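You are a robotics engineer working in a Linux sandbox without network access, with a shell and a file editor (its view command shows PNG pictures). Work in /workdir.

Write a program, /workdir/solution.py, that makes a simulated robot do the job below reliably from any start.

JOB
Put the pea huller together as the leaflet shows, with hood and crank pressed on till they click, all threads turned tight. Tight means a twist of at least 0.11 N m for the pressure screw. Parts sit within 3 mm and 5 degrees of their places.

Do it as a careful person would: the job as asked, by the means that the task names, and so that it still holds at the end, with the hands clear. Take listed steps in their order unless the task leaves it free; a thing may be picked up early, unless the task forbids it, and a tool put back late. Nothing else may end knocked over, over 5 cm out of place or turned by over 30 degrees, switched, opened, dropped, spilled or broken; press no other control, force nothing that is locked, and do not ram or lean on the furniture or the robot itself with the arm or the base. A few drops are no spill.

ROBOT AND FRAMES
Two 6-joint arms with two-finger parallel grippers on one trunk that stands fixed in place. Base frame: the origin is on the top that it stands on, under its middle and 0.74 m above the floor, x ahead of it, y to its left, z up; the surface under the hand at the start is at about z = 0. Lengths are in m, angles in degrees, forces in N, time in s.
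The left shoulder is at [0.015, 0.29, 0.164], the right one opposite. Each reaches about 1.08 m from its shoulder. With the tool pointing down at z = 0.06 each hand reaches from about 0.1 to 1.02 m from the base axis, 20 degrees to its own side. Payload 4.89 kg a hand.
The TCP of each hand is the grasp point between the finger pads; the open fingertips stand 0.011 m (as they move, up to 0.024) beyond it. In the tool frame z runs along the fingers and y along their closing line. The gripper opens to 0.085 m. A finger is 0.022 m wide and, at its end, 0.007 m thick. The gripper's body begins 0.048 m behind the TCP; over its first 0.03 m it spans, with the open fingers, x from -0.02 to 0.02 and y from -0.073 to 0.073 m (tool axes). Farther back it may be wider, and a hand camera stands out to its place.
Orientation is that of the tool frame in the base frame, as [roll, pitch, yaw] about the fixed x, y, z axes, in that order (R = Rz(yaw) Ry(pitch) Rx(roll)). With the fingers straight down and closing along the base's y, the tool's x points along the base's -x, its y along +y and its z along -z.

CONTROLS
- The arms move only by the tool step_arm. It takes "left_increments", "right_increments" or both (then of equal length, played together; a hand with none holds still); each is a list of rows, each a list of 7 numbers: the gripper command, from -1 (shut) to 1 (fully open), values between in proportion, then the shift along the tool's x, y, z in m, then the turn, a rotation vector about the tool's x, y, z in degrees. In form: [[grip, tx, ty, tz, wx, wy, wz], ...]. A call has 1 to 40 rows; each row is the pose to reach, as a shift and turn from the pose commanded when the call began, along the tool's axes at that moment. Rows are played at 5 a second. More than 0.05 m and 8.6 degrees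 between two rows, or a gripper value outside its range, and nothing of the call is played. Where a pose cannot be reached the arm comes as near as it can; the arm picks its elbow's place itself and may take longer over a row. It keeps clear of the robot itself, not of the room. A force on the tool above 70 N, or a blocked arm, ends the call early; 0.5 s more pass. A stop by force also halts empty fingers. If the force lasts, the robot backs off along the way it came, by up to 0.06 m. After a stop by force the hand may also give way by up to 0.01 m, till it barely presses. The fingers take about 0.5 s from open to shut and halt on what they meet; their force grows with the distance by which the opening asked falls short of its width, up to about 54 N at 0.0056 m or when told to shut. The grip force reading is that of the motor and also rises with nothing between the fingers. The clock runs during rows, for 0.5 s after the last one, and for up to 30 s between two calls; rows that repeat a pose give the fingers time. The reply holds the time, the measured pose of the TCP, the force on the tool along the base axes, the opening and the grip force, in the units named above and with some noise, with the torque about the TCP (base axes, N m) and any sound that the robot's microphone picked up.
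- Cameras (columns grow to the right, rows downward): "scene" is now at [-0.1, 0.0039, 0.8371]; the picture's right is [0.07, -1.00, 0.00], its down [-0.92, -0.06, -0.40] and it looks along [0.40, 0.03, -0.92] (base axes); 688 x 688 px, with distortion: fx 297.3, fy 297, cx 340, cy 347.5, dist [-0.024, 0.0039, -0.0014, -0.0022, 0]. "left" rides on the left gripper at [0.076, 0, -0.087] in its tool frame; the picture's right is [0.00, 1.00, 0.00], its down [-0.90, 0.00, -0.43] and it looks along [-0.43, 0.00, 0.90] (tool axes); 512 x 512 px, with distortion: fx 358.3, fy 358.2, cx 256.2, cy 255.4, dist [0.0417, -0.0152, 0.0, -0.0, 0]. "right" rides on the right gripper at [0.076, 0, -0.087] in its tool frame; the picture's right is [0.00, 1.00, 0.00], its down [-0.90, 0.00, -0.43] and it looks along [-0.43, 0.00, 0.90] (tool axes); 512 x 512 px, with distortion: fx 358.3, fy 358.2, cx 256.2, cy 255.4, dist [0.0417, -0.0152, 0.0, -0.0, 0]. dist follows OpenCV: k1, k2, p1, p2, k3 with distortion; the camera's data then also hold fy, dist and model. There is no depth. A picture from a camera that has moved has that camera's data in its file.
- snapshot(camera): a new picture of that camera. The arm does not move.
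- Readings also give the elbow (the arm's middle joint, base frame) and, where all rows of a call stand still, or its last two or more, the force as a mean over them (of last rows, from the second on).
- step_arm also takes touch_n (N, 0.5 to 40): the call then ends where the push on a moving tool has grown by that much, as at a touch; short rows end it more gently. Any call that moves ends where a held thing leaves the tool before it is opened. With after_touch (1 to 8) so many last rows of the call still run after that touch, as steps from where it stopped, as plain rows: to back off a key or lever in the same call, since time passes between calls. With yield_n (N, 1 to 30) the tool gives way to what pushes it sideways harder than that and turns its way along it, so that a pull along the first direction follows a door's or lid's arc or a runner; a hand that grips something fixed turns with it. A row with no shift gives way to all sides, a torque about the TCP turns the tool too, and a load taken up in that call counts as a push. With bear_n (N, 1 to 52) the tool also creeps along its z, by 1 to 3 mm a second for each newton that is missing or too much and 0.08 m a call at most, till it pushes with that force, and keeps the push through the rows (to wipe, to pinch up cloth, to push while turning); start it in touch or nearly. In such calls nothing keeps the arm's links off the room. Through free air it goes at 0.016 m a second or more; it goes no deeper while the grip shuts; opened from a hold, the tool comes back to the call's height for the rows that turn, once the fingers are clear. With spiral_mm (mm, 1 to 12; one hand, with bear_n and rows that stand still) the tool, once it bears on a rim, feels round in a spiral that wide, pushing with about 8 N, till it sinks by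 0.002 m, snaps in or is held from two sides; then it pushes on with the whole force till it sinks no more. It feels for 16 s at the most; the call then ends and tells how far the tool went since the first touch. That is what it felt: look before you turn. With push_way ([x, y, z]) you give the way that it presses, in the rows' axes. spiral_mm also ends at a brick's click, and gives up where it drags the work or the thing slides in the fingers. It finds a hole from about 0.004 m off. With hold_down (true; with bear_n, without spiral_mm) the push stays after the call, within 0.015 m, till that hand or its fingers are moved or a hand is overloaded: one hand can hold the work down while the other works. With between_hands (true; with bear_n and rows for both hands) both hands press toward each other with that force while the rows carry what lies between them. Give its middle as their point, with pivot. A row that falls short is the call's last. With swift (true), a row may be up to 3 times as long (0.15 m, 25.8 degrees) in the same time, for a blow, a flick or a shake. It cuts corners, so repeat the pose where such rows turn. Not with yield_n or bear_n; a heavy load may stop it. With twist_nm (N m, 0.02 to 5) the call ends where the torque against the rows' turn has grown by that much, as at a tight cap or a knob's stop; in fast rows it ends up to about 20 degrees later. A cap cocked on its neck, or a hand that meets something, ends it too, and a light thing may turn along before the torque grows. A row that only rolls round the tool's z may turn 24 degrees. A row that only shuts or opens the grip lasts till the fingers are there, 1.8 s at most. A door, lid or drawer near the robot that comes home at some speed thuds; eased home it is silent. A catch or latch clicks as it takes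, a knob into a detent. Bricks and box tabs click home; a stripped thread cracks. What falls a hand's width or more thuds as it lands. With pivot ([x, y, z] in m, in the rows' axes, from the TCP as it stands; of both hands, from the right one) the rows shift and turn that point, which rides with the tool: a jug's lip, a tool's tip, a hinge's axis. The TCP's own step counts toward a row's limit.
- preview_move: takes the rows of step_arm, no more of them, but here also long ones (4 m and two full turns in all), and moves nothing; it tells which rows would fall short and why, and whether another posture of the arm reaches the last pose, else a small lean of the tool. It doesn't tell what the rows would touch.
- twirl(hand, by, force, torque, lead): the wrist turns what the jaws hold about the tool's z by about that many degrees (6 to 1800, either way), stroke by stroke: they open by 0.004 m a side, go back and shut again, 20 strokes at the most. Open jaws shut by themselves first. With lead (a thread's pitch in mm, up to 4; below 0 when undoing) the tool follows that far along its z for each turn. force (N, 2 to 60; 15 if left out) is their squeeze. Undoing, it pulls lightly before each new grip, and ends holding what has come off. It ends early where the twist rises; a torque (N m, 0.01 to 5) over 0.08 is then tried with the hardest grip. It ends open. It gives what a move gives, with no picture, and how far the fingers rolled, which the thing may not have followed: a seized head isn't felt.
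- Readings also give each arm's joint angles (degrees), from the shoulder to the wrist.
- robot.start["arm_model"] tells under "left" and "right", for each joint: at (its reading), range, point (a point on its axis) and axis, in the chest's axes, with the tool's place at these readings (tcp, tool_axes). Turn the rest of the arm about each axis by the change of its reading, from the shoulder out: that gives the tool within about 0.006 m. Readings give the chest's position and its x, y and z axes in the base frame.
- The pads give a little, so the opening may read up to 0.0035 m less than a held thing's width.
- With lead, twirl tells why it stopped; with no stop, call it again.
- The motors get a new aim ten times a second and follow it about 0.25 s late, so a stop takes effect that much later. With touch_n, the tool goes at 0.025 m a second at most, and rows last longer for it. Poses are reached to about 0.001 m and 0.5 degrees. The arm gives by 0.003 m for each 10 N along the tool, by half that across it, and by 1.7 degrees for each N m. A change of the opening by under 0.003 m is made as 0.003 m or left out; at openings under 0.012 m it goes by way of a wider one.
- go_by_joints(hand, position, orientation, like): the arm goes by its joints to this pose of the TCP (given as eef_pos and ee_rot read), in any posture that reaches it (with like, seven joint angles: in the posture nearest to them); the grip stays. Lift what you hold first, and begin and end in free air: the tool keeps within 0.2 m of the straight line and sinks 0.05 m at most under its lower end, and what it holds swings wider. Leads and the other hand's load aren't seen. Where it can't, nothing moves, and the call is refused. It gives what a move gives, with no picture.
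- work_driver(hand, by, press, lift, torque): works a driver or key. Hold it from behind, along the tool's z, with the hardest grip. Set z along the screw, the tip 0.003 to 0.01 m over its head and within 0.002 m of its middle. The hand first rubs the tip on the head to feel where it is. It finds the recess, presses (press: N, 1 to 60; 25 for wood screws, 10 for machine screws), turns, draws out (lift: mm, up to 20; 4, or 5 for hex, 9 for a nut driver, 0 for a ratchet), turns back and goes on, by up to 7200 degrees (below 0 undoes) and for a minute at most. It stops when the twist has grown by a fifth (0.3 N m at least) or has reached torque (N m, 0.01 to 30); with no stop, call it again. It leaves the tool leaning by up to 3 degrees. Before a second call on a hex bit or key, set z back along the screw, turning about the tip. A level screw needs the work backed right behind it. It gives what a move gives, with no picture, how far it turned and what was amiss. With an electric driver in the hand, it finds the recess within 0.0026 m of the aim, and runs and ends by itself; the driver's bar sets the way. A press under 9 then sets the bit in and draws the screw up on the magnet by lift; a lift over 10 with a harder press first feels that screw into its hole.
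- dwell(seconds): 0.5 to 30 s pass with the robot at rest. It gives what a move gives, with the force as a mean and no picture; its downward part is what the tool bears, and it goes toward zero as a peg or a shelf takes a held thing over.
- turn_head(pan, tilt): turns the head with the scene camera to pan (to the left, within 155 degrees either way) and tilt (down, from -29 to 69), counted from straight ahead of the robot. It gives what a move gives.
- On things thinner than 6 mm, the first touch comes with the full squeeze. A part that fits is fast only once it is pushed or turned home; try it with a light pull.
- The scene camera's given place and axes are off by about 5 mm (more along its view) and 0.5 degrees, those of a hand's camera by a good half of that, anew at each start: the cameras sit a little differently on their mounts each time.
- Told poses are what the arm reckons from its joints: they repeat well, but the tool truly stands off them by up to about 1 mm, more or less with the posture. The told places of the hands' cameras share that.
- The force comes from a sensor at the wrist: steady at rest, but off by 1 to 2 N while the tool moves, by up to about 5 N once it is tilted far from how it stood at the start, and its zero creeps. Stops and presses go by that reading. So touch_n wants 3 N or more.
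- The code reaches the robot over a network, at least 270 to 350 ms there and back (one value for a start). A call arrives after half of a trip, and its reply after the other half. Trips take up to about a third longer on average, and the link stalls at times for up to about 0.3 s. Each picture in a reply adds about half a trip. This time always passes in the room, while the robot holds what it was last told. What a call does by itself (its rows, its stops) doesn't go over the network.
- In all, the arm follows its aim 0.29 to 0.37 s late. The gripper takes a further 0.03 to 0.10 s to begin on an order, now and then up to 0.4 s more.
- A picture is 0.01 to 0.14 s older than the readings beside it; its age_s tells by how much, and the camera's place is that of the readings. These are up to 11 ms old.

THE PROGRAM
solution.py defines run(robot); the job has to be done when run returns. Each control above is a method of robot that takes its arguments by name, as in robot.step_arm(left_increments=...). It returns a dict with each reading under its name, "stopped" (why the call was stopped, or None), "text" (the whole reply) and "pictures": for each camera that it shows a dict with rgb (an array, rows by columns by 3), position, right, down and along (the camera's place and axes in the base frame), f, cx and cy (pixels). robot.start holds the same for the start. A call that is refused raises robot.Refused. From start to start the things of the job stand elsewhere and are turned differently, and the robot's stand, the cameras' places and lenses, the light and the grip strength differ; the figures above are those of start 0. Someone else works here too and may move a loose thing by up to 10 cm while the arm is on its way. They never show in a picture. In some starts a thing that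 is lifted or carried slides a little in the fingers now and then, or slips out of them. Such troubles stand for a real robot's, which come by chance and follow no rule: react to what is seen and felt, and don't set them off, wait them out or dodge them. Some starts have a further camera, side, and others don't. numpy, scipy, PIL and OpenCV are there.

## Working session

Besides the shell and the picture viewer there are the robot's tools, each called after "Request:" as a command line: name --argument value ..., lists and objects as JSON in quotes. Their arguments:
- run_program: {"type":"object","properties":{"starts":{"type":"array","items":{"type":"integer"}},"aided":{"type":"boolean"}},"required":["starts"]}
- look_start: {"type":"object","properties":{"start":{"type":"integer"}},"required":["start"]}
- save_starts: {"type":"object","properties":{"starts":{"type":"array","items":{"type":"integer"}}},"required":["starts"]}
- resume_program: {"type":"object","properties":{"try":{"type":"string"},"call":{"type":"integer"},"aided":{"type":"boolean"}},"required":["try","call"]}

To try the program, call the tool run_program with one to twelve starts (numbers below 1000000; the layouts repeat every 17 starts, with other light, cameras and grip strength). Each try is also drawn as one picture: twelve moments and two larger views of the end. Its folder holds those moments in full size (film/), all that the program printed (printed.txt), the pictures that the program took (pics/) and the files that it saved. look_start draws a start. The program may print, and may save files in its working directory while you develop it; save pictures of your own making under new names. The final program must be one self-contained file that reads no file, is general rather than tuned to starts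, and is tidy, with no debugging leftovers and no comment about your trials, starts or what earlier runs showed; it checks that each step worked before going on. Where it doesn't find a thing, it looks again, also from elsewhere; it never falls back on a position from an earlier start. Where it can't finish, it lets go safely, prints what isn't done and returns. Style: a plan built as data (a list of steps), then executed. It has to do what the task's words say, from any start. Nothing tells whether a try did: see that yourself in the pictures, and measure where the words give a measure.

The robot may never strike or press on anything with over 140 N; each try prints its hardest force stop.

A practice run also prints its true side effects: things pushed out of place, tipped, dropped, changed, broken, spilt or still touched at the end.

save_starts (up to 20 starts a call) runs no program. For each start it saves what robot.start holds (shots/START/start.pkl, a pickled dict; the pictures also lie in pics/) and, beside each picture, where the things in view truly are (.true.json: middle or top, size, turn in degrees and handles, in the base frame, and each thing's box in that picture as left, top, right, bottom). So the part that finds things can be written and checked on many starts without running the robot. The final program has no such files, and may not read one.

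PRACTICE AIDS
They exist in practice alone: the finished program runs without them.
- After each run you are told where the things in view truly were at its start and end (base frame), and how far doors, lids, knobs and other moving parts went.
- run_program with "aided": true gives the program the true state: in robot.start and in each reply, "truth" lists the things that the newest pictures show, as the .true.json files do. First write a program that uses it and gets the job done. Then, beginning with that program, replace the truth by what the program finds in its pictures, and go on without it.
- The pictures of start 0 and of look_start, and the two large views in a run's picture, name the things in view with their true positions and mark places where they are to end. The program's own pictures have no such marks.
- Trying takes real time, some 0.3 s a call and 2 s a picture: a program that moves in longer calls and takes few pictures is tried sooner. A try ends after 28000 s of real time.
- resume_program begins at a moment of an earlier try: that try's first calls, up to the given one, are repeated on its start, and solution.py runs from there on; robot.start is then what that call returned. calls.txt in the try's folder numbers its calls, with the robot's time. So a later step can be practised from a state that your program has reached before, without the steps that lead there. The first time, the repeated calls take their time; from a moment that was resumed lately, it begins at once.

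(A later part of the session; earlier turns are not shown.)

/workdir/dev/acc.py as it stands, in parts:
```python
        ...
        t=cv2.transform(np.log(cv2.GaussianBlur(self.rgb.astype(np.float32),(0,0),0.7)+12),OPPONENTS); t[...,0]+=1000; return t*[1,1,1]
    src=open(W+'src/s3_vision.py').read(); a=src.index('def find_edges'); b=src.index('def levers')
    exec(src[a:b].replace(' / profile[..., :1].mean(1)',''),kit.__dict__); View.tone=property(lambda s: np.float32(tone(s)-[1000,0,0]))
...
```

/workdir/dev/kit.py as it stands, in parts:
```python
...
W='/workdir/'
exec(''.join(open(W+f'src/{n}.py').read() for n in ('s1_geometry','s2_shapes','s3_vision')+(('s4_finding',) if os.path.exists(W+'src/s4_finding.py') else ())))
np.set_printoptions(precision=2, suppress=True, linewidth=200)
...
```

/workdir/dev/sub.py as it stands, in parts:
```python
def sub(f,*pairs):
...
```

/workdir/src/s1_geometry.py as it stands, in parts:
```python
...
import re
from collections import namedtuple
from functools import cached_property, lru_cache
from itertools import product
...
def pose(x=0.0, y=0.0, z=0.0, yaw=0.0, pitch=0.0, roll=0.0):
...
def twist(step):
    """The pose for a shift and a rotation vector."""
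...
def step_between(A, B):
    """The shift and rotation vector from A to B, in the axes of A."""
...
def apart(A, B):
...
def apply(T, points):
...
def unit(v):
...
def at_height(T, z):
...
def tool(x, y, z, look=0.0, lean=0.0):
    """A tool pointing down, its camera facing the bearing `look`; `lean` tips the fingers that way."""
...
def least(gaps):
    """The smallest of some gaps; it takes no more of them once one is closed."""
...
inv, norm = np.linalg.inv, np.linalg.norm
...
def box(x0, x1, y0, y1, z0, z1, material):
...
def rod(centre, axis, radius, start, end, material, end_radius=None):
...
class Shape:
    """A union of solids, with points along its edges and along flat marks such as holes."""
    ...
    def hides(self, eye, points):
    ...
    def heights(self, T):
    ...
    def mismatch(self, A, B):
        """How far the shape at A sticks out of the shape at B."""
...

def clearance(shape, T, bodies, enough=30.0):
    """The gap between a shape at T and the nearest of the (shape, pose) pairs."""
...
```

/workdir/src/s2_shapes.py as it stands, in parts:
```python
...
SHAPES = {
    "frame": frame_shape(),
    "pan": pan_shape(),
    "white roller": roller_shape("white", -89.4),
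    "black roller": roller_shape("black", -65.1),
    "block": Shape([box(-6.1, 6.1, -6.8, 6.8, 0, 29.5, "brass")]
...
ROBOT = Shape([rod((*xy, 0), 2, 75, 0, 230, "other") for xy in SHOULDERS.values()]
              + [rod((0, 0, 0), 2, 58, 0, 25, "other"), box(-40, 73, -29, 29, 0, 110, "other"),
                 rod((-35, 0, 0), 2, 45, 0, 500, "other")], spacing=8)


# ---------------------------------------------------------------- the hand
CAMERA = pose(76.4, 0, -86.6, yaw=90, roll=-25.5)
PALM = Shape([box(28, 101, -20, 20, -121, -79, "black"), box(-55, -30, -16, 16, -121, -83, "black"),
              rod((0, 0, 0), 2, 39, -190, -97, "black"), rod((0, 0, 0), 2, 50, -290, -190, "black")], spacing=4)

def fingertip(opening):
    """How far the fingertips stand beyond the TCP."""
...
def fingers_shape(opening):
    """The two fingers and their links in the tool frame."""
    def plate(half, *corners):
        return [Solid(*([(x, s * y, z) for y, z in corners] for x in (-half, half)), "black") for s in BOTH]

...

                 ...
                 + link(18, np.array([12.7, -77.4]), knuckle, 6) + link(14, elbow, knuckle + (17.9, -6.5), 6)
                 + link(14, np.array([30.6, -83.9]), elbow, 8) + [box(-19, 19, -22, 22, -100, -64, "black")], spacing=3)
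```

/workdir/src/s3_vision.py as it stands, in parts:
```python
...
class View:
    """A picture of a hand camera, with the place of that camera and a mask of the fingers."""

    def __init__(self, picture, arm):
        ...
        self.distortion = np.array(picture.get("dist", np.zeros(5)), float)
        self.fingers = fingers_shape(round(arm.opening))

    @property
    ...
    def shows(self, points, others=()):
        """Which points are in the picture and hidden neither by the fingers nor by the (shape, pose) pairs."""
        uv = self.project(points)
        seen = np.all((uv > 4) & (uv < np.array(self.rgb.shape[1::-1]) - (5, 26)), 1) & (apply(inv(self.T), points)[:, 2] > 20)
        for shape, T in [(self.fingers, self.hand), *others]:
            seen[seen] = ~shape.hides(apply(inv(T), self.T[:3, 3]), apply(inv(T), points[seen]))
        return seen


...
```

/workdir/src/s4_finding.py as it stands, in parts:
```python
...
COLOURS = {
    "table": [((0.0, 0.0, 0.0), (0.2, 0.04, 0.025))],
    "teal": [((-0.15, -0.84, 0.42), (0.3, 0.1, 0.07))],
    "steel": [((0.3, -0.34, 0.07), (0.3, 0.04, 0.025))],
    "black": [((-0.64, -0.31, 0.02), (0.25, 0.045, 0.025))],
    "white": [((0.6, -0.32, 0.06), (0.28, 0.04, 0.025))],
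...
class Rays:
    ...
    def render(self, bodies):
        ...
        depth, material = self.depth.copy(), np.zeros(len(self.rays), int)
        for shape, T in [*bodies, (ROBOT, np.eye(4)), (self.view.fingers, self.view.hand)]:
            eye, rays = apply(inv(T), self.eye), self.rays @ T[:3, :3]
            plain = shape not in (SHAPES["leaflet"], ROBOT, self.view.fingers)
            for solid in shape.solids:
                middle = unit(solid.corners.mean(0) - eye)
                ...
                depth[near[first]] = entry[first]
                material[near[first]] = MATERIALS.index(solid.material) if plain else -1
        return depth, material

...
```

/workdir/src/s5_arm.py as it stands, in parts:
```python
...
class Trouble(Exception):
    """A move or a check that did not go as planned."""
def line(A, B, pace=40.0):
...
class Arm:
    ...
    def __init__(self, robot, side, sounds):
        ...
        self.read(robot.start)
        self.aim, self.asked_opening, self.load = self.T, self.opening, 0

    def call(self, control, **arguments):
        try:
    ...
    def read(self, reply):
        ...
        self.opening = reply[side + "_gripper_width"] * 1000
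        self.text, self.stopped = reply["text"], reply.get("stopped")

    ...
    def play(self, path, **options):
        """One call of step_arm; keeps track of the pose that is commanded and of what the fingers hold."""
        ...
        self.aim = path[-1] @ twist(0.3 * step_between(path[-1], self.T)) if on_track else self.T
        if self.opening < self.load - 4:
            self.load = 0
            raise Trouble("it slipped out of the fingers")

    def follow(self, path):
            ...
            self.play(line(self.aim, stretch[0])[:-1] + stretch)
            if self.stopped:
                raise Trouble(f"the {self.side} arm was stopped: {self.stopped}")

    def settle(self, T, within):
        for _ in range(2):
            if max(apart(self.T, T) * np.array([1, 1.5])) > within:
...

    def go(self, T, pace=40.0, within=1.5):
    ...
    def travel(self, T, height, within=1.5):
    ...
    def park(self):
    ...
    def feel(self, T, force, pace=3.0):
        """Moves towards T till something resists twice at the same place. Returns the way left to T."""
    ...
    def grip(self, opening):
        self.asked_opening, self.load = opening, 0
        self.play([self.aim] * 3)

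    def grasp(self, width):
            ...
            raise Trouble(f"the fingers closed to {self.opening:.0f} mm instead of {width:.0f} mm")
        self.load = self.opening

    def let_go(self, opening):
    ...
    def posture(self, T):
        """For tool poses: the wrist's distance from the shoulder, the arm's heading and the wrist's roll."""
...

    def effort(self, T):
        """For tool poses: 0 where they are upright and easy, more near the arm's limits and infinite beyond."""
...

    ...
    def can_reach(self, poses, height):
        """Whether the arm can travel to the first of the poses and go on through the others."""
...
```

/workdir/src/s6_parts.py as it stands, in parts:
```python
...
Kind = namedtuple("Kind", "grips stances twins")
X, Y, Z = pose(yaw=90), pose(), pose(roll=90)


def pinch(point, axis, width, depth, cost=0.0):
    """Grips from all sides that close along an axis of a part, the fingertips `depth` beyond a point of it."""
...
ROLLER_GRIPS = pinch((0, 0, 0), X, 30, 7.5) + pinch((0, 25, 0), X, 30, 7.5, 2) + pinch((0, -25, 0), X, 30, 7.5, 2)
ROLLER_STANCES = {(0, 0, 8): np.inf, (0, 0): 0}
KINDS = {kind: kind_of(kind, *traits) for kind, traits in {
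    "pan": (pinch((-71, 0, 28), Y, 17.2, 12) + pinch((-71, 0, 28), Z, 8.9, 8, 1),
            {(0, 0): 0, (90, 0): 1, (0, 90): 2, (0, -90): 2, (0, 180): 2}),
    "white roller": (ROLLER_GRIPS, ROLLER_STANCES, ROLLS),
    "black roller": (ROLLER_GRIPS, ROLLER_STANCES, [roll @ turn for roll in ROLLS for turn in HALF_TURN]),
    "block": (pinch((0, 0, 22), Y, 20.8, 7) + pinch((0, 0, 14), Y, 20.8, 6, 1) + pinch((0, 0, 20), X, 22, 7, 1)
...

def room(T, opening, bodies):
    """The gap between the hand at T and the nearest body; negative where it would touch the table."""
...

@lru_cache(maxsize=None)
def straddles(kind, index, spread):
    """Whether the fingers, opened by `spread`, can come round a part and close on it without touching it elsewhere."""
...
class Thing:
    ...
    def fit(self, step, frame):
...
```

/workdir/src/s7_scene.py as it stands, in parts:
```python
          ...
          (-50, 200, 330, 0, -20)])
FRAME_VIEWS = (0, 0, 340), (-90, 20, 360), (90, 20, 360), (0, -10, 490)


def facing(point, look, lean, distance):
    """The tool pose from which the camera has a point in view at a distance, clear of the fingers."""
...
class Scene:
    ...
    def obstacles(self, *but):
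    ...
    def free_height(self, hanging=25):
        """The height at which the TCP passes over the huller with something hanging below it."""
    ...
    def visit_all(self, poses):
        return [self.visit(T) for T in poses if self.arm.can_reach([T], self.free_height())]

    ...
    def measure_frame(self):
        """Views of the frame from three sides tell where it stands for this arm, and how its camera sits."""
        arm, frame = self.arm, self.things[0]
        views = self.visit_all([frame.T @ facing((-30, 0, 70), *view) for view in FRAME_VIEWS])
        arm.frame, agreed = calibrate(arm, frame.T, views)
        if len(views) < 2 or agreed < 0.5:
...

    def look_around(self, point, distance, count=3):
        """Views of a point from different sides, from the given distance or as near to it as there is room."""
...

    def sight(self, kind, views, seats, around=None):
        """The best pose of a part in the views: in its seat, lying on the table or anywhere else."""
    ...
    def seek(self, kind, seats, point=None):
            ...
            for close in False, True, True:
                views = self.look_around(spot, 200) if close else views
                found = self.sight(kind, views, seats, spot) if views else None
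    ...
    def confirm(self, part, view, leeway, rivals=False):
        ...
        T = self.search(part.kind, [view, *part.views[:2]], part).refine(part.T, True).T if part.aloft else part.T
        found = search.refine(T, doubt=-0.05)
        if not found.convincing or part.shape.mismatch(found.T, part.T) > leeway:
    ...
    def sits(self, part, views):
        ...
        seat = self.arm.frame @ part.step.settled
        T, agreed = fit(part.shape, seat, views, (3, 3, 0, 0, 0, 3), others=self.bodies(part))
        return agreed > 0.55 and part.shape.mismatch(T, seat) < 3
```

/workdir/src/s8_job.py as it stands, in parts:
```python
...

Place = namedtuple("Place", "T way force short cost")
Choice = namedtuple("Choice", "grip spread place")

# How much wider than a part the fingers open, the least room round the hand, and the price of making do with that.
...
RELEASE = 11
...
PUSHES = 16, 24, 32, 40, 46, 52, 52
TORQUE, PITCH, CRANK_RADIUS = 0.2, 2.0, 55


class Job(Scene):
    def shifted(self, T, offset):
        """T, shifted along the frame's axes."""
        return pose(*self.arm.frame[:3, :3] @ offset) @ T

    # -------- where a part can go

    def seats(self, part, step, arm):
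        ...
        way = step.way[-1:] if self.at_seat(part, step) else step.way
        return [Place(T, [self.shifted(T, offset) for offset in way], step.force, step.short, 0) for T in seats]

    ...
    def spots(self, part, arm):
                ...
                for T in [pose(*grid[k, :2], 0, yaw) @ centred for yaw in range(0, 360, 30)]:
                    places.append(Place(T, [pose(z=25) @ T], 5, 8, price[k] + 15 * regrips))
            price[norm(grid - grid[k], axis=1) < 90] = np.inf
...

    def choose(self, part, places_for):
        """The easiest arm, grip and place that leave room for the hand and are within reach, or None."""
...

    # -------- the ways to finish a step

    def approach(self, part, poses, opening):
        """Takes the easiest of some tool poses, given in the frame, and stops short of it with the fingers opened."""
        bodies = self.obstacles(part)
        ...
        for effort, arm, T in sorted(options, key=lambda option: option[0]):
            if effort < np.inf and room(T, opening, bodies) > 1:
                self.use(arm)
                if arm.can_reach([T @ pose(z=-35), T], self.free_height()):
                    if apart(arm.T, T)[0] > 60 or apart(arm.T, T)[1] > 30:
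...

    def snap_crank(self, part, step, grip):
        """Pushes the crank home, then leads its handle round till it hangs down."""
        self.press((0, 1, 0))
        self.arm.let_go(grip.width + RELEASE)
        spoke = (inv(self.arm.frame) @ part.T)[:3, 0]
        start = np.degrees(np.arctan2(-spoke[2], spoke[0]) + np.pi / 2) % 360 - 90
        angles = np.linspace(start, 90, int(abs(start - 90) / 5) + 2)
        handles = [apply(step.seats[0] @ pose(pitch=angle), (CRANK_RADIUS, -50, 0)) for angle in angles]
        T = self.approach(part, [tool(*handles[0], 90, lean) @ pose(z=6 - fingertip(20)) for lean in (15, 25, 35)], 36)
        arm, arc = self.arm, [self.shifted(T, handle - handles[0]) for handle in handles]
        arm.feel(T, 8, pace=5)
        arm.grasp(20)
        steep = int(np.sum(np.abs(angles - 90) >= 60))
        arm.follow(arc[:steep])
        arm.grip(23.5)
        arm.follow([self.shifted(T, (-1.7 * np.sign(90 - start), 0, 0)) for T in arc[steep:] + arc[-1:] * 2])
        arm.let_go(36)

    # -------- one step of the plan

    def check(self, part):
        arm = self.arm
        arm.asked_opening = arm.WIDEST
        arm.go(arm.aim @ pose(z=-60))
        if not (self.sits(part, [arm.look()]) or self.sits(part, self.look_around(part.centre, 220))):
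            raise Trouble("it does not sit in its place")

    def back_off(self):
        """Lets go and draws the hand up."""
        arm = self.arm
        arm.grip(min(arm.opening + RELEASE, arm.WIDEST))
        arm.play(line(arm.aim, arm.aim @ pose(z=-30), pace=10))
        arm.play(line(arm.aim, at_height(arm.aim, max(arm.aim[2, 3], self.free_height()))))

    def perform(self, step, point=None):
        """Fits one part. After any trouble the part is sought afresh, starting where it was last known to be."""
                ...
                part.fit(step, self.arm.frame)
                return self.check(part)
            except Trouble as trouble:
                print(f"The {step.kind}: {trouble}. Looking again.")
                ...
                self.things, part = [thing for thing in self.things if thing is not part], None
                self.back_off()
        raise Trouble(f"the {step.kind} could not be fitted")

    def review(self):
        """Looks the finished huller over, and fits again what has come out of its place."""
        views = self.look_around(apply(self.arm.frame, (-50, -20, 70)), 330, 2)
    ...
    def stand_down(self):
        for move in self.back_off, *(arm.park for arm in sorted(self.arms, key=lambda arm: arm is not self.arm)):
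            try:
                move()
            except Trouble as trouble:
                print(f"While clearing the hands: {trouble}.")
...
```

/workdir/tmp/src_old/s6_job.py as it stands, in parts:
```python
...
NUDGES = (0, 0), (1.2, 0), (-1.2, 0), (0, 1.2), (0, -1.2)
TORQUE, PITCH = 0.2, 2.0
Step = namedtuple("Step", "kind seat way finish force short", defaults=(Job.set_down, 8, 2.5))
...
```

View /workdir/tmp/a.jpg

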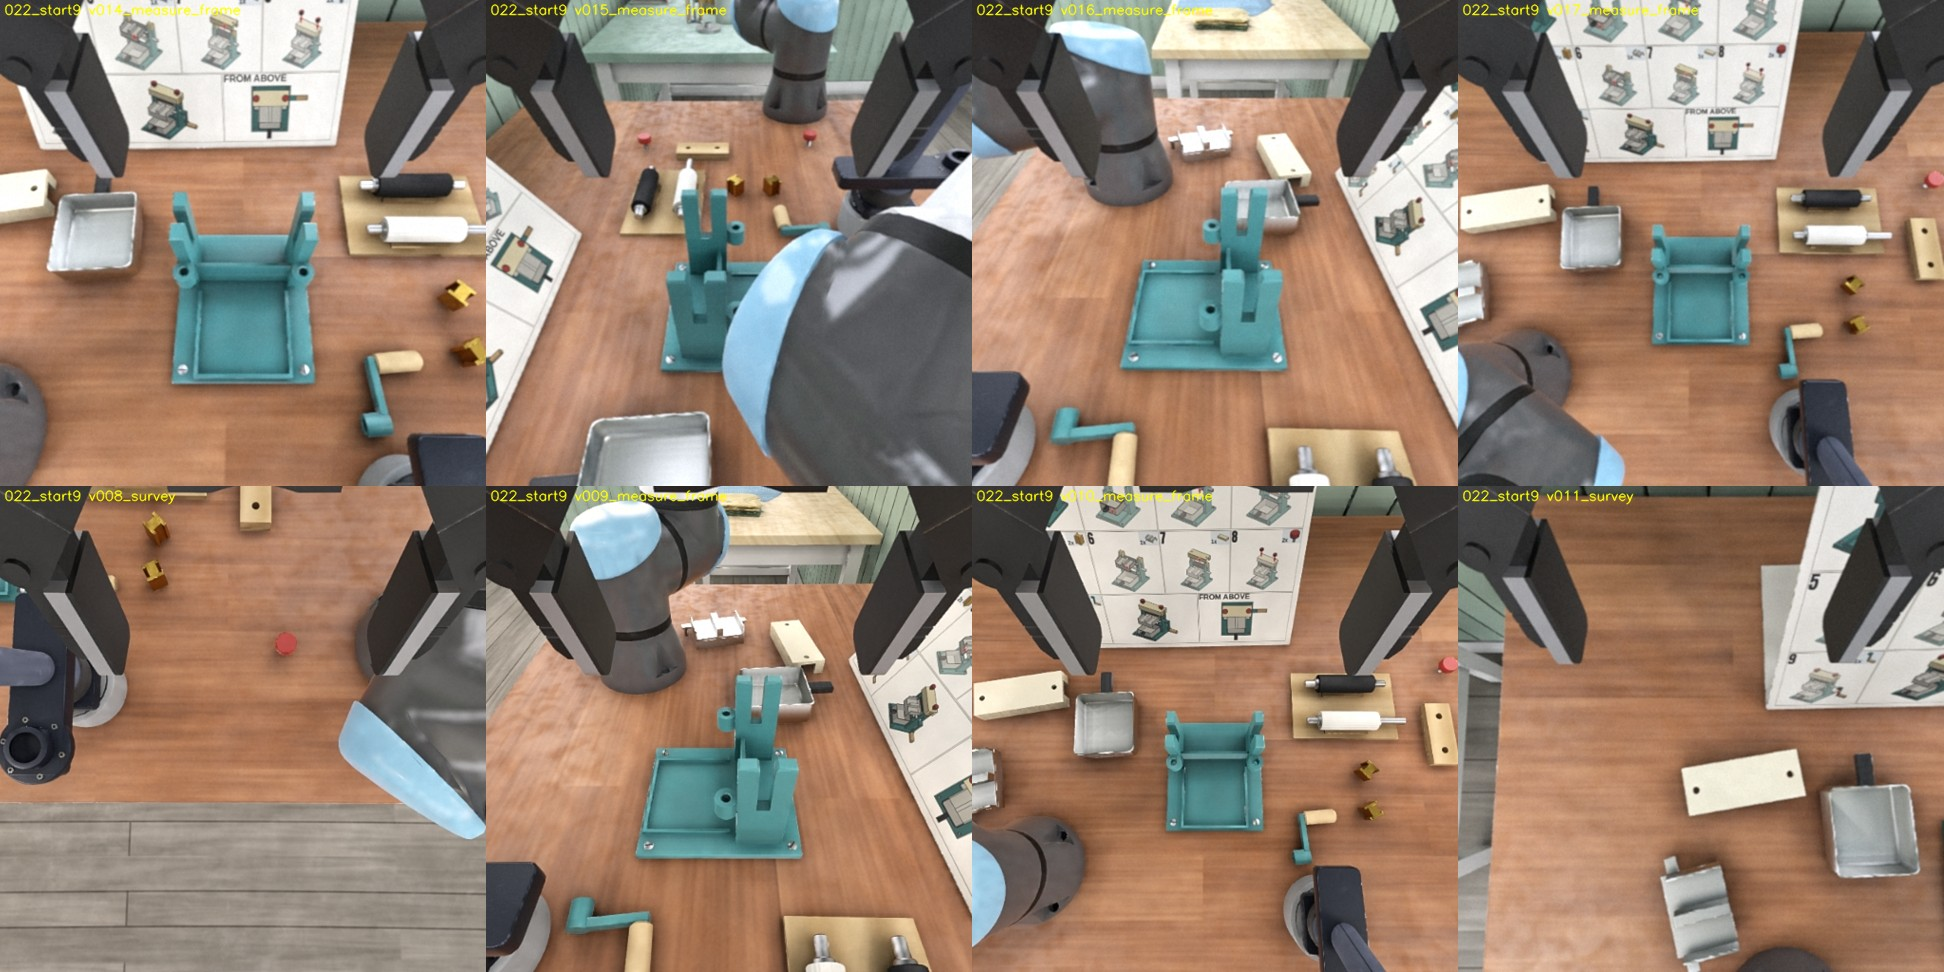

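```bash
cd /workdir; cp -r src tmp/src_022; cd dev; cat sub.py; python3 - <<'EOF'
from sub import sub
sub('src/s2_shapes.py',
'''                 rod((-35, 0, 0), 2, 45, 0, 500, "other")], spacing=8)
''','''                 rod((-35, 0, 0), 2, 45, 0, 500, "other")], spacing=8)
UPPER_ARM = Shape([rod((0, 0, 0), 1, 64, -80, 80, "other"), rod((0, 0, 0), 2, 58, 0, 490, "other")], spacing=20)
''',
'''PALM = Shape([box(28, 101, -20, 20, -121, -79, "black"), box(-55, -30, -16, 16, -121, -83, "black"),
              rod((0, 0, 0), 2, 39, -190, -97, "black"), rod((0, 0, 0), 2, 50, -290, -190, "black")], spacing=4)''',
'''PALM = Shape([box(28, 101, -20, 20, -121, -79, "other"), box(-55, -30, -16, 16, -121, -83, "other"),
              rod((0, 0, 0), 2, 39, -190, -97, "other"), rod((0, 0, 0), 2, 50, -290, -190, "other")], spacing=4)''',
'''for x in (-half, half)), "black") for s''','''for x in (-half, half)), "other") for s''',
'''-100, -64, "black")], spacing=3)''','''-100, -64, "other")], spacing=3)''')
sub('src/s1_geometry.py',
'''def clearance(shape, T''','''def hidden(eye, points, bodies):
    """Which points one of the (shape, pose) pairs hides from `eye`."""
    out = np.zeros(len(points), bool)
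    for shape, T in bodies:
        out[~out] = shape.hides(apply(inv(T), eye), apply(inv(T), points[~out]))
    return out


def clearance(shape, T''')
sub('src/s3_vision.py',
'''with the place of that camera and a mask of the fingers."""''','''with the place of that camera and the parts of the arm that may show in it."""''',
'''        self.fingers = fingers_shape(round(arm.opening))
''','''        self.own = [(fingers_shape(round(arm.opening)), self.hand), (UPPER_ARM, arm.links(self.hand)[0])]
''',
'''hidden neither by the fingers nor''','''hidden neither by the arm nor''',
'''        for shape, T in [(self.fingers, self.hand), *others]:
            seen[seen] = ~shape.hides(apply(inv(T), self.T[:3, 3]), apply(inv(T), points[seen]))
''','''        seen[seen] = ~hidden(self.T[:3, 3], points[seen], [*self.own, *others])
''')
sub('src/s4_finding.py',
'''[*bodies, (ROBOT, np.eye(4)), (self.view.fingers, self.view.hand)]:''','''[*bodies, *self.view.own, (ROBOT, np.eye(4))]:''',
'''            plain = shape not in (SHAPES["leaflet"], ROBOT, self.view.fingers)
''','',
'''                material[near[first]] = MAT''','''                plain = solid.material in COLOURS and shape is not SHAPES["leaflet"]
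                material[near[first]] = MAT''')
sub('src/s5_arm.py',
'''reply.get("stopped")''','''reply.get("stopped") or ""''',
'''        if self.opening < self.load - 4:
            self.load = 0
            raise Trouble("it slipped out of the fingers")
''','''        if self.holding and (self.opening < self.holding - 4 or "left the tool" in self.stopped):
            self.holding = 0
            raise Trouble("it slipped out of the fingers")
        if self.stopped and "as was asked" not in self.stopped:
            raise Trouble(f"the {self.side} arm was stopped: {self.stopped}")
''',
'''            if self.stopped:
                raise Trouble(f"the {self.side} arm was stopped: {self.stopped}")

    def settle''','''
    def settle''',
'''self.asked_opening, self.load = self.T, self.opening, 0

    def call''','''self.asked_opening, self.holding = self.T, self.opening, 0

    def call''',
'''self.asked_opening, self.load = opening, 0''','''self.asked_opening, self.holding = opening, 0''',
'''        self.load = self.opening
''','''        self.holding = max(self.opening, 1)
''',
'''self.asked_opening, self.load = self.T, self.opening, 0
        return''','''self.asked_opening, self.holding = self.T, self.opening, 0
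        return''',
'''    def effort(self, T):''','''    def links(self, T):
        """For a tool pose: the pose of the upper arm and the middles of the three wrist housings."""
        base = pose(*self.shoulder, 164, self.posture(T)[1]) @ pose(y=-self.sign * 138)
        third = T[:3, 3] - self.WRIST * T[:3, 2]
        second = third - 100 * unit(np.cross(T[:3, 2], base[:3, 1]))
        first = second + self.sign * 127 * base[:3, 1]
        ahead, _, up = apply(inv(base), first)
        span = np.hypot(ahead, up)
        bend = np.arccos(min((425 ** 2 - 392 ** 2 + span ** 2) / (2 * 425 * span), 1))
        return base @ pose(pitch=np.degrees(np.arctan2(ahead, up) - bend)), np.array([first, second, third])

    def room(self, T, opening, bodies):
        """The gap between the hand at T and the nearest body; negative where hand or wrist would touch the table."""
        fingers, wrist, radii = fingers_shape(round(opening)), self.links(T)[1], np.array([84, 64, 64])
        if fingers.heights(T)[0] < 1.2 or PALM.heights(T)[0] < 8 or np.any(wrist[:, 2] < radii + 5):
            return -1
        gaps = [np.min(shape.distance(apply(inv(U), wrist)) - radii) for shape, U in bodies if shape is not ROBOT]
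        return min(clearance(fingers, T, bodies), clearance(PALM, T, bodies) - 5, *gaps)

    def effort(self, T):''')
s=open('/workdir/src/s6_parts.py').read()
a=s.index('def room('); b=s.index('@lru_cache')
s=s[:a]+s[b:]
open('/workdir/src/s6_parts.py','w').write(s)
sub('src/s6_parts.py',
'''    "pan": (pinch((-71, 0, 28), Y, 17.2, 12) + pinch((-71, 0, 28), Z, 8.9, 8, 1),
''','''    "pan": (pinch((-71, 0, 28), Y, 17.2, 12) + pinch((-71, 0, 28), Z, 8.9, 8, 1) + PAN_WALLS,
''',
'''ROLLER_STANCES =''','''PAN_WALLS = [grip for x, y, yaw in ((49, 0, -90), (0, 45, 0), (0, -45, 180))
             for grip in pinch((x, y, 28), pose(yaw=yaw, roll=-3), 1.4, 7, MAKESHIFT)]
ROLLER_STANCES =''',
'''X, Y, Z = pose(yaw=90), pose(), pose(roll=90)
''','''X, Y, Z = pose(yaw=90), pose(), pose(roll=90)
MAKESHIFT = 3  # Grips that cost this much are too rough to fit a part with; they only bring it to the table.
''')
sub('src/s7_scene.py',
'''FRAME_VIEWS = (0, 0, 340), (-90, 20, 360), (90, 20, 360), (0, -10, 490)
''','''# Bearing, lean and distance.
FRAME_VIEWS = (-150, 0, 300), (-90, 20, 360), (-45, 10, 280), (0, -10, 490), (0, 0, 320), (45, 10, 280), (90, 20, 360), (150, 0, 300)
''',
'''for T in poses if self.arm.can_reach([T], self.free_height())]''','''for T in poses if self.arm.can_reach([T], self.free_height())]''',
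'''from three sides tell''','''from all sides tell''',
'''        views = self.visit_all([frame.T @ facing((-30, 0, 70), *view) for view in FRAME_VIEWS])
''','''        poses = [frame.T @ facing((-30, 0, 70), *view) for view in FRAME_VIEWS]
        views = self.visit_all(sorted((T for T in poses if arm.effort(T) < np.inf), key=lambda T: arm.posture(T)[2]))
''')
s=open('/workdir/src/s7_scene.py').read()
a=s.index('    def look_around('); b=s.index('    def sight(')
s=s[:a]+'''    def look_around(self, point, distance, count, *but):
        """Slanted views of a point from different sides, as near and as unhindered as there is room for."""
        cloud, bodies, options, views = point + 14 * np.vstack([np.eye(3), -np.eye(3)[:2]]), self.obstacles(), [], []
        for arm, look, (lean, price), extra in product(self.arms, range(0, 360, 45), ((15, 0), (-10, 0.7)), (0, 60, 120)):
            T = facing(point, look, lean, distance + extra)
            if arm.effort(T) < np.inf and arm.room(T, arm.WIDEST, bodies) > 20:
                eye = apply(T, CAMERA[:3, 3])
                blind = hidden(eye, cloud, [*self.obstacles(*but), (UPPER_ARM, arm.links(T)[0])]).mean()
                options.append([price + extra / 100 + 0.3 * arm.effort(T) + 4 * blind, arm, T, unit(eye - point)])
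        while options and len(views) < count:
            options.sort(key=lambda option: option[0] + 1.5 * (option[1] is not self.arm))
            _, arm, T, way = options.pop(0)
            self.use(arm)
            if arm.can_reach([T], self.free_height()):
                views.append(self.visit(T))
                for option in options:
                    option[0] += max(3 - 3.3 * norm(option[3] - way), 0)
        return views

'''+s[b:]
open('/workdir/src/s7_scene.py','w').write(s)
sub('src/s7_scene.py',
'''self.look_around(spot, 200) if close''','''self.look_around(spot, 170 + SHAPES[kind].radius, 3) if close''',
'''doubt=-0.05''','''doubt=-0.1''',
'''        T, agreed = fit(part.shape, seat, views, (3, 3, 0, 0, 0, 3), others=self.bodies(part))
        return agreed > 0.55 and part.shape.mismatch(T, seat) < 3
''','''        T, agreed = fit(part.shape, seat, views, (2,) * 6, others=self.bodies(part))
        return agreed > 0.5 and part.shape.mismatch(T, seat) < 4
''')

s=open('/workdir/src/s8_job.py').read()
a=s.index('    def choose('); b=s.index('    # -------- the ways to finish')
s=s[:a]+'''    def options(self, part, T, places, dearest=np.inf):
        """For a part at T: the arms, grips and places that leave room for the hand, the easiest first."""
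        kind, bodies = KINDS[part.kind], self.obstacles(part)
        starts, grips, options = T @ kind.twins, np.array([grip.T for grip in kind.grips]), []
        for arm in [arm for arm in self.arms if places[arm]]:
            picks = arm.effort(starts[:, None] @ grips) + 0.5 * (arm is not self.arm)
            puts = arm.effort(np.array([place.T for place in places[arm]])[:, None] @ grips)
            puts += [[place.cost] for place in places[arm]]
            for g in [g for g, grip in enumerate(kind.grips) if grip.cost < dearest]:
                for s, p in product(np.argsort(picks[:, g])[:9], np.argsort(puts[:, g])[:40]):
                    cost = picks[s, g] + puts[p, g] + kind.grips[g].cost + 0.6 * self.failures[part.kind, arm, g]
                    options += [(cost + extra, arm, g, s, p, *rest) for *rest, extra in SQUEEZES if cost < np.inf]

        @lru_cache(maxsize=None)
        def pick_room(arm, g, s, spread):
            T, width = starts[s] @ grips[g], kind.grips[g].width
            stages = (0, width), (0, width + spread), (-45, width + spread + 10), (-110, arm.WIDEST)
            return least(arm.room(T @ pose(z=z), min(opening, arm.WIDEST), bodies) for z, opening in stages)

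        @lru_cache(maxsize=None)
        def put_room(arm, g, p):
            T, width = places[arm][p].T @ grips[g], kind.grips[g].width
            stages = (0, width), (0, width + RELEASE), (-45, width + RELEASE)
            return least(arm.room(T @ pose(z=z), opening, bodies) for z, opening in stages)

        for _, arm, g, s, p, spread, margin in sorted(options, key=lambda option: option[0]):
            if pick_room(arm, g, s, spread) > margin and straddles(part.kind, g, spread) and put_room(arm, g, p) > 0.5:
                yield Choice(arm, starts[s], g, kind.grips[g], spread, places[arm][p])

    def choose(self, part, places, dearest=np.inf):
        """The easiest option that the arm can reach and that is no dead end, or None."""
        known = {}

        def once(key, test):
            return known[key] if key in known else known.setdefault(key, test())

        def leads_on(place):
            better = {arm: [other for other in places[arm] if other.regrips < place.regrips] for arm in self.arms}
            return place.regrips == 0 or any(self.options(part, place.T, better))

        def reaches(arm, poses, hanging):
            self.use(arm)
            return arm.can_reach(poses, self.free_height(hanging))

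        for choice in self.options(part, part.T, places, dearest):
            arm, place, grip = choice.arm, choice.place, choice.grip.T
            down, into = [choice.start @ grip @ pose(z=z) for z in (-110, 0)], [T @ grip for T in (*place.way, place.T)]
            if (once(place.T.tobytes(), lambda: leads_on(place))
                    and once((arm, down[-1].tobytes()), lambda: reaches(arm, down, 25))
                    and once((arm, into[-1].tobytes()), lambda: reaches(arm, into, 50))):
                return choice
            if len(known) > 80:
                break
        return None

    # -------- moving a part

    def pick(self, part, grip, spread):
        """Looks at the part twice on the way down and grips it."""
        arm = self.arm
        self.confirm(part, self.visit(part.T @ grip.T @ pose(z=-110)), 10, rivals=not part.views)
        arm.asked_opening = grip.width + spread + 10
        arm.go(part.T @ grip.T @ pose(z=-45))
        self.confirm(part, arm.look(), 3)
        arm.asked_opening, T = grip.width + spread, part.T @ grip.T
        arm.go(T @ pose(z=-38), within=0.8)
        if arm.feel(T, 8, pace=5) > 2:
            raise Trouble("the fingers met something on their way down")
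        arm.grasp(grip.width)
        held = twist(step_between(arm.T, T) * (1, 0, 1, 0, 1, 0)) @ inv(grip.T)
        return Hold(held, self.sag(part, held))

    def sag(self, part, held):
        """How much farther out between the pads the part shows than it is taken to be."""
        view = self.arm.look()
        T, _ = fit(part.shape, view.hand @ held, [view], (0, 0, 6, 0, 0, 0), view.hand, reaches=(10, 6, 4, 3, 2, 2))
        return (inv(view.hand) @ T - held)[2, 3]

    def in_hand(self, part, hold):
        """The part's pose in the hand, corrected if it has slid since it was gripped."""
        slide = self.sag(part, hold.T) - hold.sag
        return pose(z=slide) @ hold.T if slide > 1.2 else hold.T

    def carry(self, part, held, way):
        """Lifts the part, carries it over everything and goes along the way."""
        arm = self.arm
        if arm.feel(pose(z=25) @ arm.aim, 15, pace=8) > 10:
            raise Trouble("it is caught on something")
        hanging = max(T[2, 3] - part.shape.heights(T @ held)[0] for T in (arm.T, way[0] @ inv(held)))
        arm.travel(way[0] @ inv(held), self.free_height(max(hanging, 30)))
        for T in way[1:]:
            arm.go(T @ inv(held), pace=20)

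    def lower(self, part, hold, place):
        """Moves the part into its place by touch, trying a little to each side if it sticks."""
        arm, held, gate = self.arm, hold.T, place.way[-1]
        inward = unit(place.T[:3, 3] - gate[:3, 3])
        for a, b in NUDGES:
            nudge = pose(a, b, 0) if abs(inward[2]) > 0.5 else pose(a, 0, b)
            if apart(arm.T @ held, gate)[0] < 8:
                held = self.in_hand(part, hold)
                arm.go(nudge @ gate @ inv(held), pace=10, within=0.6)
            if arm.feel(pose(*3 * inward) @ nudge @ place.T @ inv(held), place.force) - 3 < place.short:
                part.T = arm.T @ held
                return
            arm.go(nudge @ gate @ inv(held), pace=10, within=4)
        raise Trouble("it did not go into its place")

    def move(self, part, choice, lift=True):
        """Brings a part to a place and keeps hold of it; one that will not go in is put back."""
        self.use(choice.arm)
        self.failures[part.kind, choice.arm, choice.index] += 1
        part.T = choice.start
        hold = self.pick(part, choice.grip, choice.spread)
        back = Place(part.T, [pose(z=25) @ part.T], short=np.inf)
        self.things.remove(part)
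        try:
            if lift:
                self.carry(part, hold.T, choice.place.way)
            self.lower(part, hold, choice.place)
        except Trouble:
            if lift and self.arm.holding:
                self.carry(part, hold.T, back.way)
                self.lower(part, hold, back)
            raise
        self.failures[part.kind, choice.arm, choice.index] -= 1
        self.things.append(part)
        part.aloft, part.views = False, []

    def bring(self, part, step):
        """Brings a part into the huller, by way of the table where no one grip does that."""
        for _ in range(5):
            near, seats = self.at_seat(part, step), {arm: self.seats(part, step, arm) for arm in self.arms}
            choice = (near or not part.aloft) and self.choose(part, seats, MAKESHIFT)
            if choice:
                self.move(part, choice, lift=not near)
                return choice.grip
            choice = self.choose(part, {arm: self.spots(part, arm) for arm in self.arms})
            if not choice:
                break
            self.move(part, choice)
            self.arm.let_go(choice.grip.width + RELEASE)
        raise Trouble("no grip reaches it")

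'''+s[b:]
a=s.index('    def snap_crank('); b=s.index('    def perform(')
s=s[:a]+'''    def snap_crank(self, part, step, grip):
        """Pushes the crank home, then leads its handle round with a fingertip till it hangs down."""
        self.press((0, 1, 0))
        self.arm.let_go(grip.width + RELEASE)
        spoke = (inv(self.arm.frame) @ part.T)[:3, 0]
        start = np.degrees(np.arctan2(spoke[0], -spoke[2]))
        side = np.copysign(1, start)
        angles = np.linspace(start + 5 * side, 0, int(abs(start) / 5) + 2)
        tips = [apply(step.settled @ pose(pitch=-angle), (55, -50, 10 * side)) + (7.2 * side, 0, 0) for angle in angles]
        T = self.approach(part, [tool(*tips[0], 90, lean) @ pose(z=-fingertip(0), yaw=yaw)
                                 for lean, yaw in ((15, 0), (25, 0), (35, 0), (45, 180))], 0, tips[-1] - tips[0])
        self.arm.feel(T, 8, pace=5)
        self.arm.play([self.shifted(T, tip - tips[0]) for tip in tips + tips[-1:]], touch_n=20)
        self.arm.go(self.shifted(self.arm.aim, (5 * side, 0, 0)) @ pose(z=-45), pace=15, within=4)

    # -------- one step of the plan

    def in_place(self, part):
        """Looks at a fitted part from two sides and, in doubt, from more."""
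        distance = 170 + part.shape.radius
        return any(self.sits(part, self.look_around(part.centre, distance, count, part)) for count in (2, 3))

    def back_off(self):
        """Lets go and draws the hand up, as far as it goes."""
        arm = self.arm
        with suppress(Trouble):
            arm.grip(min(arm.opening + RELEASE, arm.WIDEST))
        with suppress(Trouble):
            arm.play(line(arm.aim, arm.aim @ pose(z=-30), pace=10))
        with suppress(Trouble):
            arm.play(line(arm.aim, at_height(arm.aim, max(arm.aim[2, 3], self.free_height()))))

'''+s[b:]
open('/workdir/src/s8_job.py','w').write(s)
sub('src/s8_job.py',
'''Place = namedtuple("Place", "T way force short cost")
Choice = namedtuple("Choice", "grip spread place")
''','''Place = namedtuple("Place", "T way force short cost regrips", defaults=(5, 8, 0, 0))
Choice = namedtuple("Choice", "arm start index grip spread place")
Hold = namedtuple("Hold", "T sag")
''',
'''TORQUE, PITCH, CRANK_RADIUS = 0.2, 2.0, 55''','''TORQUE, PITCH = 0.2, 2.0''',
'''class Job(Scene):
''','''class Job(Scene):
    def __init__(self, robot):
        super().__init__(robot)
        self.failures = Counter()

''',
'''step.force, step.short, 0) for T''','''step.force, step.short) for T''',
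'''[pose(z=25) @ T], 5, 8, price[k] + 15 * regrips))''','''[pose(z=25) @ T], cost=price[k] + 15 * regrips, regrips=regrips))''',
'''    def approach(self, part, poses, opening):
        """Takes the easiest of some tool poses, given in the frame, and stops short of it with the fingers opened."""''',
'''    def approach(self, part, poses, opening, onward=(0, 0, 0)):
        """Stops short of the easiest of some tool poses, given in the frame, that leaves room to shift onward."""''',
'''            if effort < np.inf and room(T, opening, bodies) > 1:
                self.use(arm)
                if arm.can_reach([T @ pose(z=-35), T], self.free_height()):''','''            ends = [T, self.shifted(T, onward)]
            if effort < np.inf and least(arm.room(end, opening, bodies) for end in ends) > 1:
                self.use(arm)
                if arm.can_reach([T @ pose(z=-35), *ends], self.free_height()):''',
'''                return self.check(part)
''','''                if self.in_place(part):
                    return None
                raise Trouble("it does not sit in its place")
''',
'''self.sits(part, self.look_around(part.centre, 220))):
                self.things.remove''','''self.in_place(part)):
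                self.things.remove''',
'''        for move in self.back_off, *(arm.park for arm in sorted(self.arms, key=lambda arm: arm is not self.arm)):
            try:
                move()
''','''        self.back_off()
        for arm in sorted(self.arms, key=lambda arm: arm is not self.arm):
            try:
                arm.park()
''')
sub('src/s1_geometry.py','from collections import namedtuple\n','from collections import Counter, namedtuple\nfrom contextlib import suppress\n')
EOF
cd ..; ./build.sh
```

```text
def sub(f,*pairs):
    f='/workdir/'+f; s=open(f).read()
    for a,b in zip(pairs[::2],pairs[1::2]):
        assert s.count(a)==1,(f,s.count(a),a); s=s.replace(a,b)
    open(f,'w').write(s)
built
```

```bash
cd /workdir; for f in runs/0{17,21,22}*/log.txt runs/01[3-9]*/printed.txt; do grep -h -B4 'left the tool' $f | grep '^\[' | tail -n +1 | awk -v f=$f '{l[NR]=$0} /left the tool/{print f; for(i=NR-2;i<=NR;i++) print "   " substr(l[i],1,75) " " substr(l[i],index(l[i]," w"),60)}' ; done 2>/dev/null | cut -c1-150 | head -90; grep -h 'LOST' runs/0{17,21}*/printed.txt | cut -c1-200
```

```text
runs/021_start1/log.txt
    
   [164] 312s r n5  [139.7 114.2  78. ] [ 179.9    0.1 -112.7] F[-0.3  0.  -1.  w12.2/49
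   [165] 314s r n19  [139.2 115.  213.6] [ 179.9    0.2 -112.7] F[-0.6  0.  -1  w0.0/37 stopped in row 4 (right hand): the held thing left 
runs/021_start3/log.txt
    
   [315] 767s l n3  [ 170.2 -185.6   27.9] [-180.    12.   -98.8] F[ 0.4 -0.2   w20.1/57
   [317] 769s l n5  [ 169.2 -185.9   57.8] [-180.    11.9  -98.8] F[0.2 0.1 0.  w0.0/44 stopped in row 5 (left hand): the held thing left t
runs/021_start4/log.txt
   [55] 116s l n5  [238.1 120.4  70.2] [179.9   0.1  65.6] F[-0.3 -0.8 -1.4] w  w18.0/43
   [56] 120s l n17  [120.3  -0.2 188.5] [-179.9    0.5   -0.2] F[ 0.1  0.  -1.  w18.0/43
   [57] 122s l n8  [120.6  -0.1  90.7] [-179.8    0.    -0.2] F[-0.4  0.7  0.8  w0.0/32 stopped in row 6 (left hand): the held thing left t
runs/021_start4/log.txt
   [245] 469s l n5  [353.1 381.   57.9] [-179.9    0.1  -80.5] F[ 0.2  0.2 -1.  w56.0/43
   [246] 474s l n20  [380.1 200.9 225.1] [-179.8   -0.1 -175. ] F[ 0.   0.1 -1  w56.0/43
   [247] 476s l n17  [358.4 117.9 225.2] [179.9   0.2 146.5] F[-0.1 -0.1  0.2]  w0.0/34 heard: thud stopped in row 6 (left hand): the held 
runs/021_start8/log.txt
    
   [192] 381s l n5  [374.  347.4  58.2] [ 180.     0.3 -127.2] F[ 0.  -0.4 -2.  w55.9/43
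   [193] 383s l n20  [373.5 348.1 216.3] [-179.7    0.  -127.2] F[ 0.3 -0.6 -0  w0.0/35 stopped in row 5 (left hand): the held thing left t
runs/021_start8/log.txt
   [195] 387s l n5  [373.6 348.2 216.3] [-179.7   -0.1 -127.2] F[ 0.7 -0.8 -0.  w85.2/0
   [213] 417s l n4  [393.1 325.4  57.6] [180.    0.   60.6] F[ 0.4 -0.2 -2.1]   w55.9/42
   [214] 420s l n18  [377.8 154.  225.2] [-179.9    0.1   76.2] F[ 0.3  0.4 -0  w0.0/35 heard: thud stopped in row 11 (left hand): the held
runs/021_start9/log.txt
    
   [56] 119s l n5  [347.3 329.5  69.9] [-179.8    0.4 -176.5] F[-0.1  0.4 -1.2  w18.0/55
   [57] 123s l n20  [288.4 241.1 220. ] [179.8   0.2 129.6] F[0.  0.5 0.2] w0.  w0.0/40 heard: thud stopped in row 14 (left hand): the held
runs/021_start9/log.txt
   [59] 127s l n5  [288.3 241.  219.9] [179.9   0.2 129.6] F[0.1 0.4 0.5] w84.  w84.9/0
   [85] 176s r n4  [302.  263.1  68.6] [180.  30. 139.] F[-0.6 -1.  -1.1] w18.  w18.0/55
   [86] 177s r n20  [301.9 263.4 219.8] [179.9  29.8 139. ] F[-0.5 -1.2 -0.1]   w0.0/42 heard: thud stopped in row 6 (right hand): the held
runs/022_start15/log.txt
   [332] 631s l n3  [362.2 176.5  40.2] [-179.9   -0.1 -105.7] F[-0.5  0.   1.  w17.9/43
   [333] 633s l n4 {'touch_n': 15} [361.9 176.4  65.2] [-179.9   -0.1 -105.7]   w17.9/43
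   [334] 636s l n16  [279.3 126.  209.9] [ 180.     0.  -132.1] F[ 0.5 -0.3  0  w0.0/32 heard: thud stopped in row 9 (left hand): the held 
runs/022_start9/log.txt
   [255] 528s r n3  [203.8 -87.1  39.3] [-179.9    0.  -135.3] F[-0.2 -0.5  0.  w20.7/54
   [256] 530s r n4 {'touch_n': 15} [204.2 -87.   64.2] [-179.9    0.  -135.3]   w20.7/55
   [257] 532s r n12  [215.5 -44.4 209.5] [-179.9    0.  -146. ] F[ 0.1 -0.2  0  w0.0/43 heard: thud stopped in row 6 (right hand): the held
runs/022_start9/log.txt
   [581] 1194s l n3  [ 188.7 -145.6   29.9] [ 179.6  -44.9 -169.9] F[ 1.3 -0.2  w21.9/54 hardest press of base, trunk or arm so far: 132 N 
   [582] 1196s l n4 {'touch_n': 15} [ 188.3 -145.3   54.3] [ 179.7  -45.3 -170  w21.9/55 hardest press of base, trunk or arm so far: 132 N 
   [583] 1198s l n20  [ 188.4 -145.   161.4] [ 179.8  -45.2 -170. ] F[ 1.2  0.  w0.0/42 hardest press of base, trunk or arm so far: 132 N s
runs/017_start1/printed.txt
    
   [55] 114s l n5  [316.2  28.   70.6] [-180.    -0.1   74.1] F[ 1.   0.6 -1.3  w17.9/49
   [56] 116s l n18  [252.2 -30.6 219.8] [179.9  -0.2  45.9] F[ 0.4  0.6 -0.1]   w0.0/36 heard: thud stopped in row 10 (left hand): the held
runs/017_start3/printed.txt
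    
   [81] 176s r n3  [ 289.6 -227.    39.3] [-179.9    0.2  -95.9] F[0.8 0.1 0.5  w29.7/56
   [83] 178s r n4  [ 289.5 -227.3   69.2] [179.8   0.1 -95.9] F[ 0.9  0.1 -0.4  w0.0/45 stopped in row 4 (right hand): the held thing left 
runs/017_start4/printed.txt
    
   [130] 254s r n3  [ 464.7 -270.9   39.3] [-179.8    0.1 -145.4] F[ 0.  -0.5   w20.8/43
   [132] 256s r n4  [ 464.1 -270.9   69. ] [-179.8    0.1 -145.4] F[ 0.5 -0.6   w0.0/33 stopped in row 4 (right hand): the held thing left 
runs/017_start6/printed.txt
   [56] 128s l n20  [124.  -86.9 220.4] [179.9   0.   13.9] F[ 0.5  0.7 -1.7]   w17.8/46
   [57] 130s l n4  [121.5 -99.6 188.9] [179.9   0.3   0.2] F[ 0.3  0.1 -1. ] w  w17.8/47
   [58] 132s l n8  [ 121.4 -100.    66.4] [179.9  -0.2  -0.3] F[-0.5 -0.4  2.3  w0.0/34 stopped in row 8 (left hand): the held thing left t
LOST block the fingers met something over the block tcp [ 340.1 -635.8   43.8] [(array([ 327., -648.,   11.]), 27.0, 90, [0.0, 0.021])]
LOST chute w 4 (right hand): the held thing left the tool tcp [139.2 115.  213.6] [(array([133., 112.,  19.]), -27.0, 0, [0.0, 0.038])]
LOST crank no grip reaches the crank tcp [-269.1  780.9  380.2] [(array([  80., -186.,   10.]), 33.0, 90, [0.0, 0.02])]
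LOST chute the chute stopped 3.8 mm short of its place tcp [232.   49.7 119.1] [(array([235.,  50.,  86.]), -90.0, 3, [0.065, 0.107])]
LOST crank the crank did not click tcp [345.1 -60.3  96.8] [(array([317., -57.,  73.]), 0.0, 90, [0.054, 0.092])]
LOST chute the chute stopped 25.1 mm short of its place tcp [231.2  -1.8 140.5] [(array([214., -24.,  42.]), -97.0, 166, [0.008, 0.077])]
LOST crank ow 5 (left hand): the held thing left the tool tcp [ 169.2 -185.9   57.8] [(array([ 145., -163.,   10.]), -7.0, 90, [0.0, 0.02])]
LOST pan ow 6 (left hand): the held thing left the tool tcp [120.6  -0.1  90.7] [(array([194.,  -2.,  31.]), -89.0, 4, [0.008, 0.053])]
LOST chute the chute stopped 3.9 mm short of its place tcp [230.8  -0.7 118.9] [(array([235.,   0.,  86.]), -90.0, 3, [0.065, 0.107])]
LOST hood ow 6 (left hand): the held thing left the tool tcp [358.4 117.9 225.2] [(array([370., 151.,  13.]), -15.0, 0, [0.0, 0.026])]
LOST screw no grip reaches the screw tcp [289.9 -56.8 292.3] [(array([ 266., -424.,   14.]), 40.0, 0, [0.0, 0.028])]
LOST screw no grip reaches the screw tcp [ 260.2 -404.9  229.5] [(array([ 266., -424.,   14.]), 40.0, 0, [0.0, 0.028])]
LOST screw no grip reaches the screw tcp [ 260.5 -404.4  229.6] [(array([ 266., -424.,   14.]), 40.0, 0, [0.0, 0.028])]
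LOST screw no grip reaches the screw tcp [ 260.8 -404.4  229.8] [(array([ 266., -424.,   14.]), 40.0, 0, [0.0, 0.028])]
LOST screw no grip reaches the screw tcp [ 260.7 -405.2  230. ] [(array([ 266., -424.,   14.]), 40.0, 0, [0.0, 0.028])]
LOST screw no grip reaches the screw tcp [ 261.1 -404.6  230.1] [(array([ 266., -424.,   14.]), 40.0, 0, [0.0, 0.028])]
LOST hood ow 5 (left hand): the held thing left the tool tcp [373.5 348.1 216.3] [(array([393., 325.,  13.]), -119.0, 0, [0.0, 0.026])]
LOST hood w 11 (left hand): the held thing left the tool tcp [377.8 154.  225.2] [(array([380., 223.,  13.]), -116.0, 0, [0.0, 0.026])]
LOST pan w 14 (left hand): the held thing left the tool tcp [288.4 241.1 220. ] [(array([267., 293.,  18.]), 49.0, 0, [0.0, 0.036])]
LOST pan w 6 (right hand): the held thing left the tool tcp [301.9 263.4 219.8] [(array([276., 296.,  18.]), 53.0, 0, [0.0, 0.036])]
LOST chute no grip reaches the chute tcp [-269.6 -779.3  380.6] [(array([185., 523.,  19.]), 14.0, 0, [0.0, 0.038])]
LOST chute no grip reaches the chute tcp [-269.  -779.3  381.4] [(array([185., 523.,  19.]), 14.0, 0, [0.0, 0.038])]
LOST chute no grip reaches the chute tcp [-269.  -779.3  381.4] [(array([185., 523.,  19.]), 14.0, 0, [0.0, 0.038])]
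LOST chute no grip reaches the chute tcp [-269.  -779.3  381.4] [(array([185., 523.,  19.]), 14.0, 0, [0.0, 0.038])]
LOST chute no grip reaches the chute tcp [-269.  -779.3  381.4] [(array([185., 523.,  19.]), 14.0, 0, [0.0, 0.038])]
LOST chute no grip reaches the chute tcp [-269.  -779.3  381.4] [(array([185., 523.,  19.]), 14.0, 0, [0.0, 0.038])]
```

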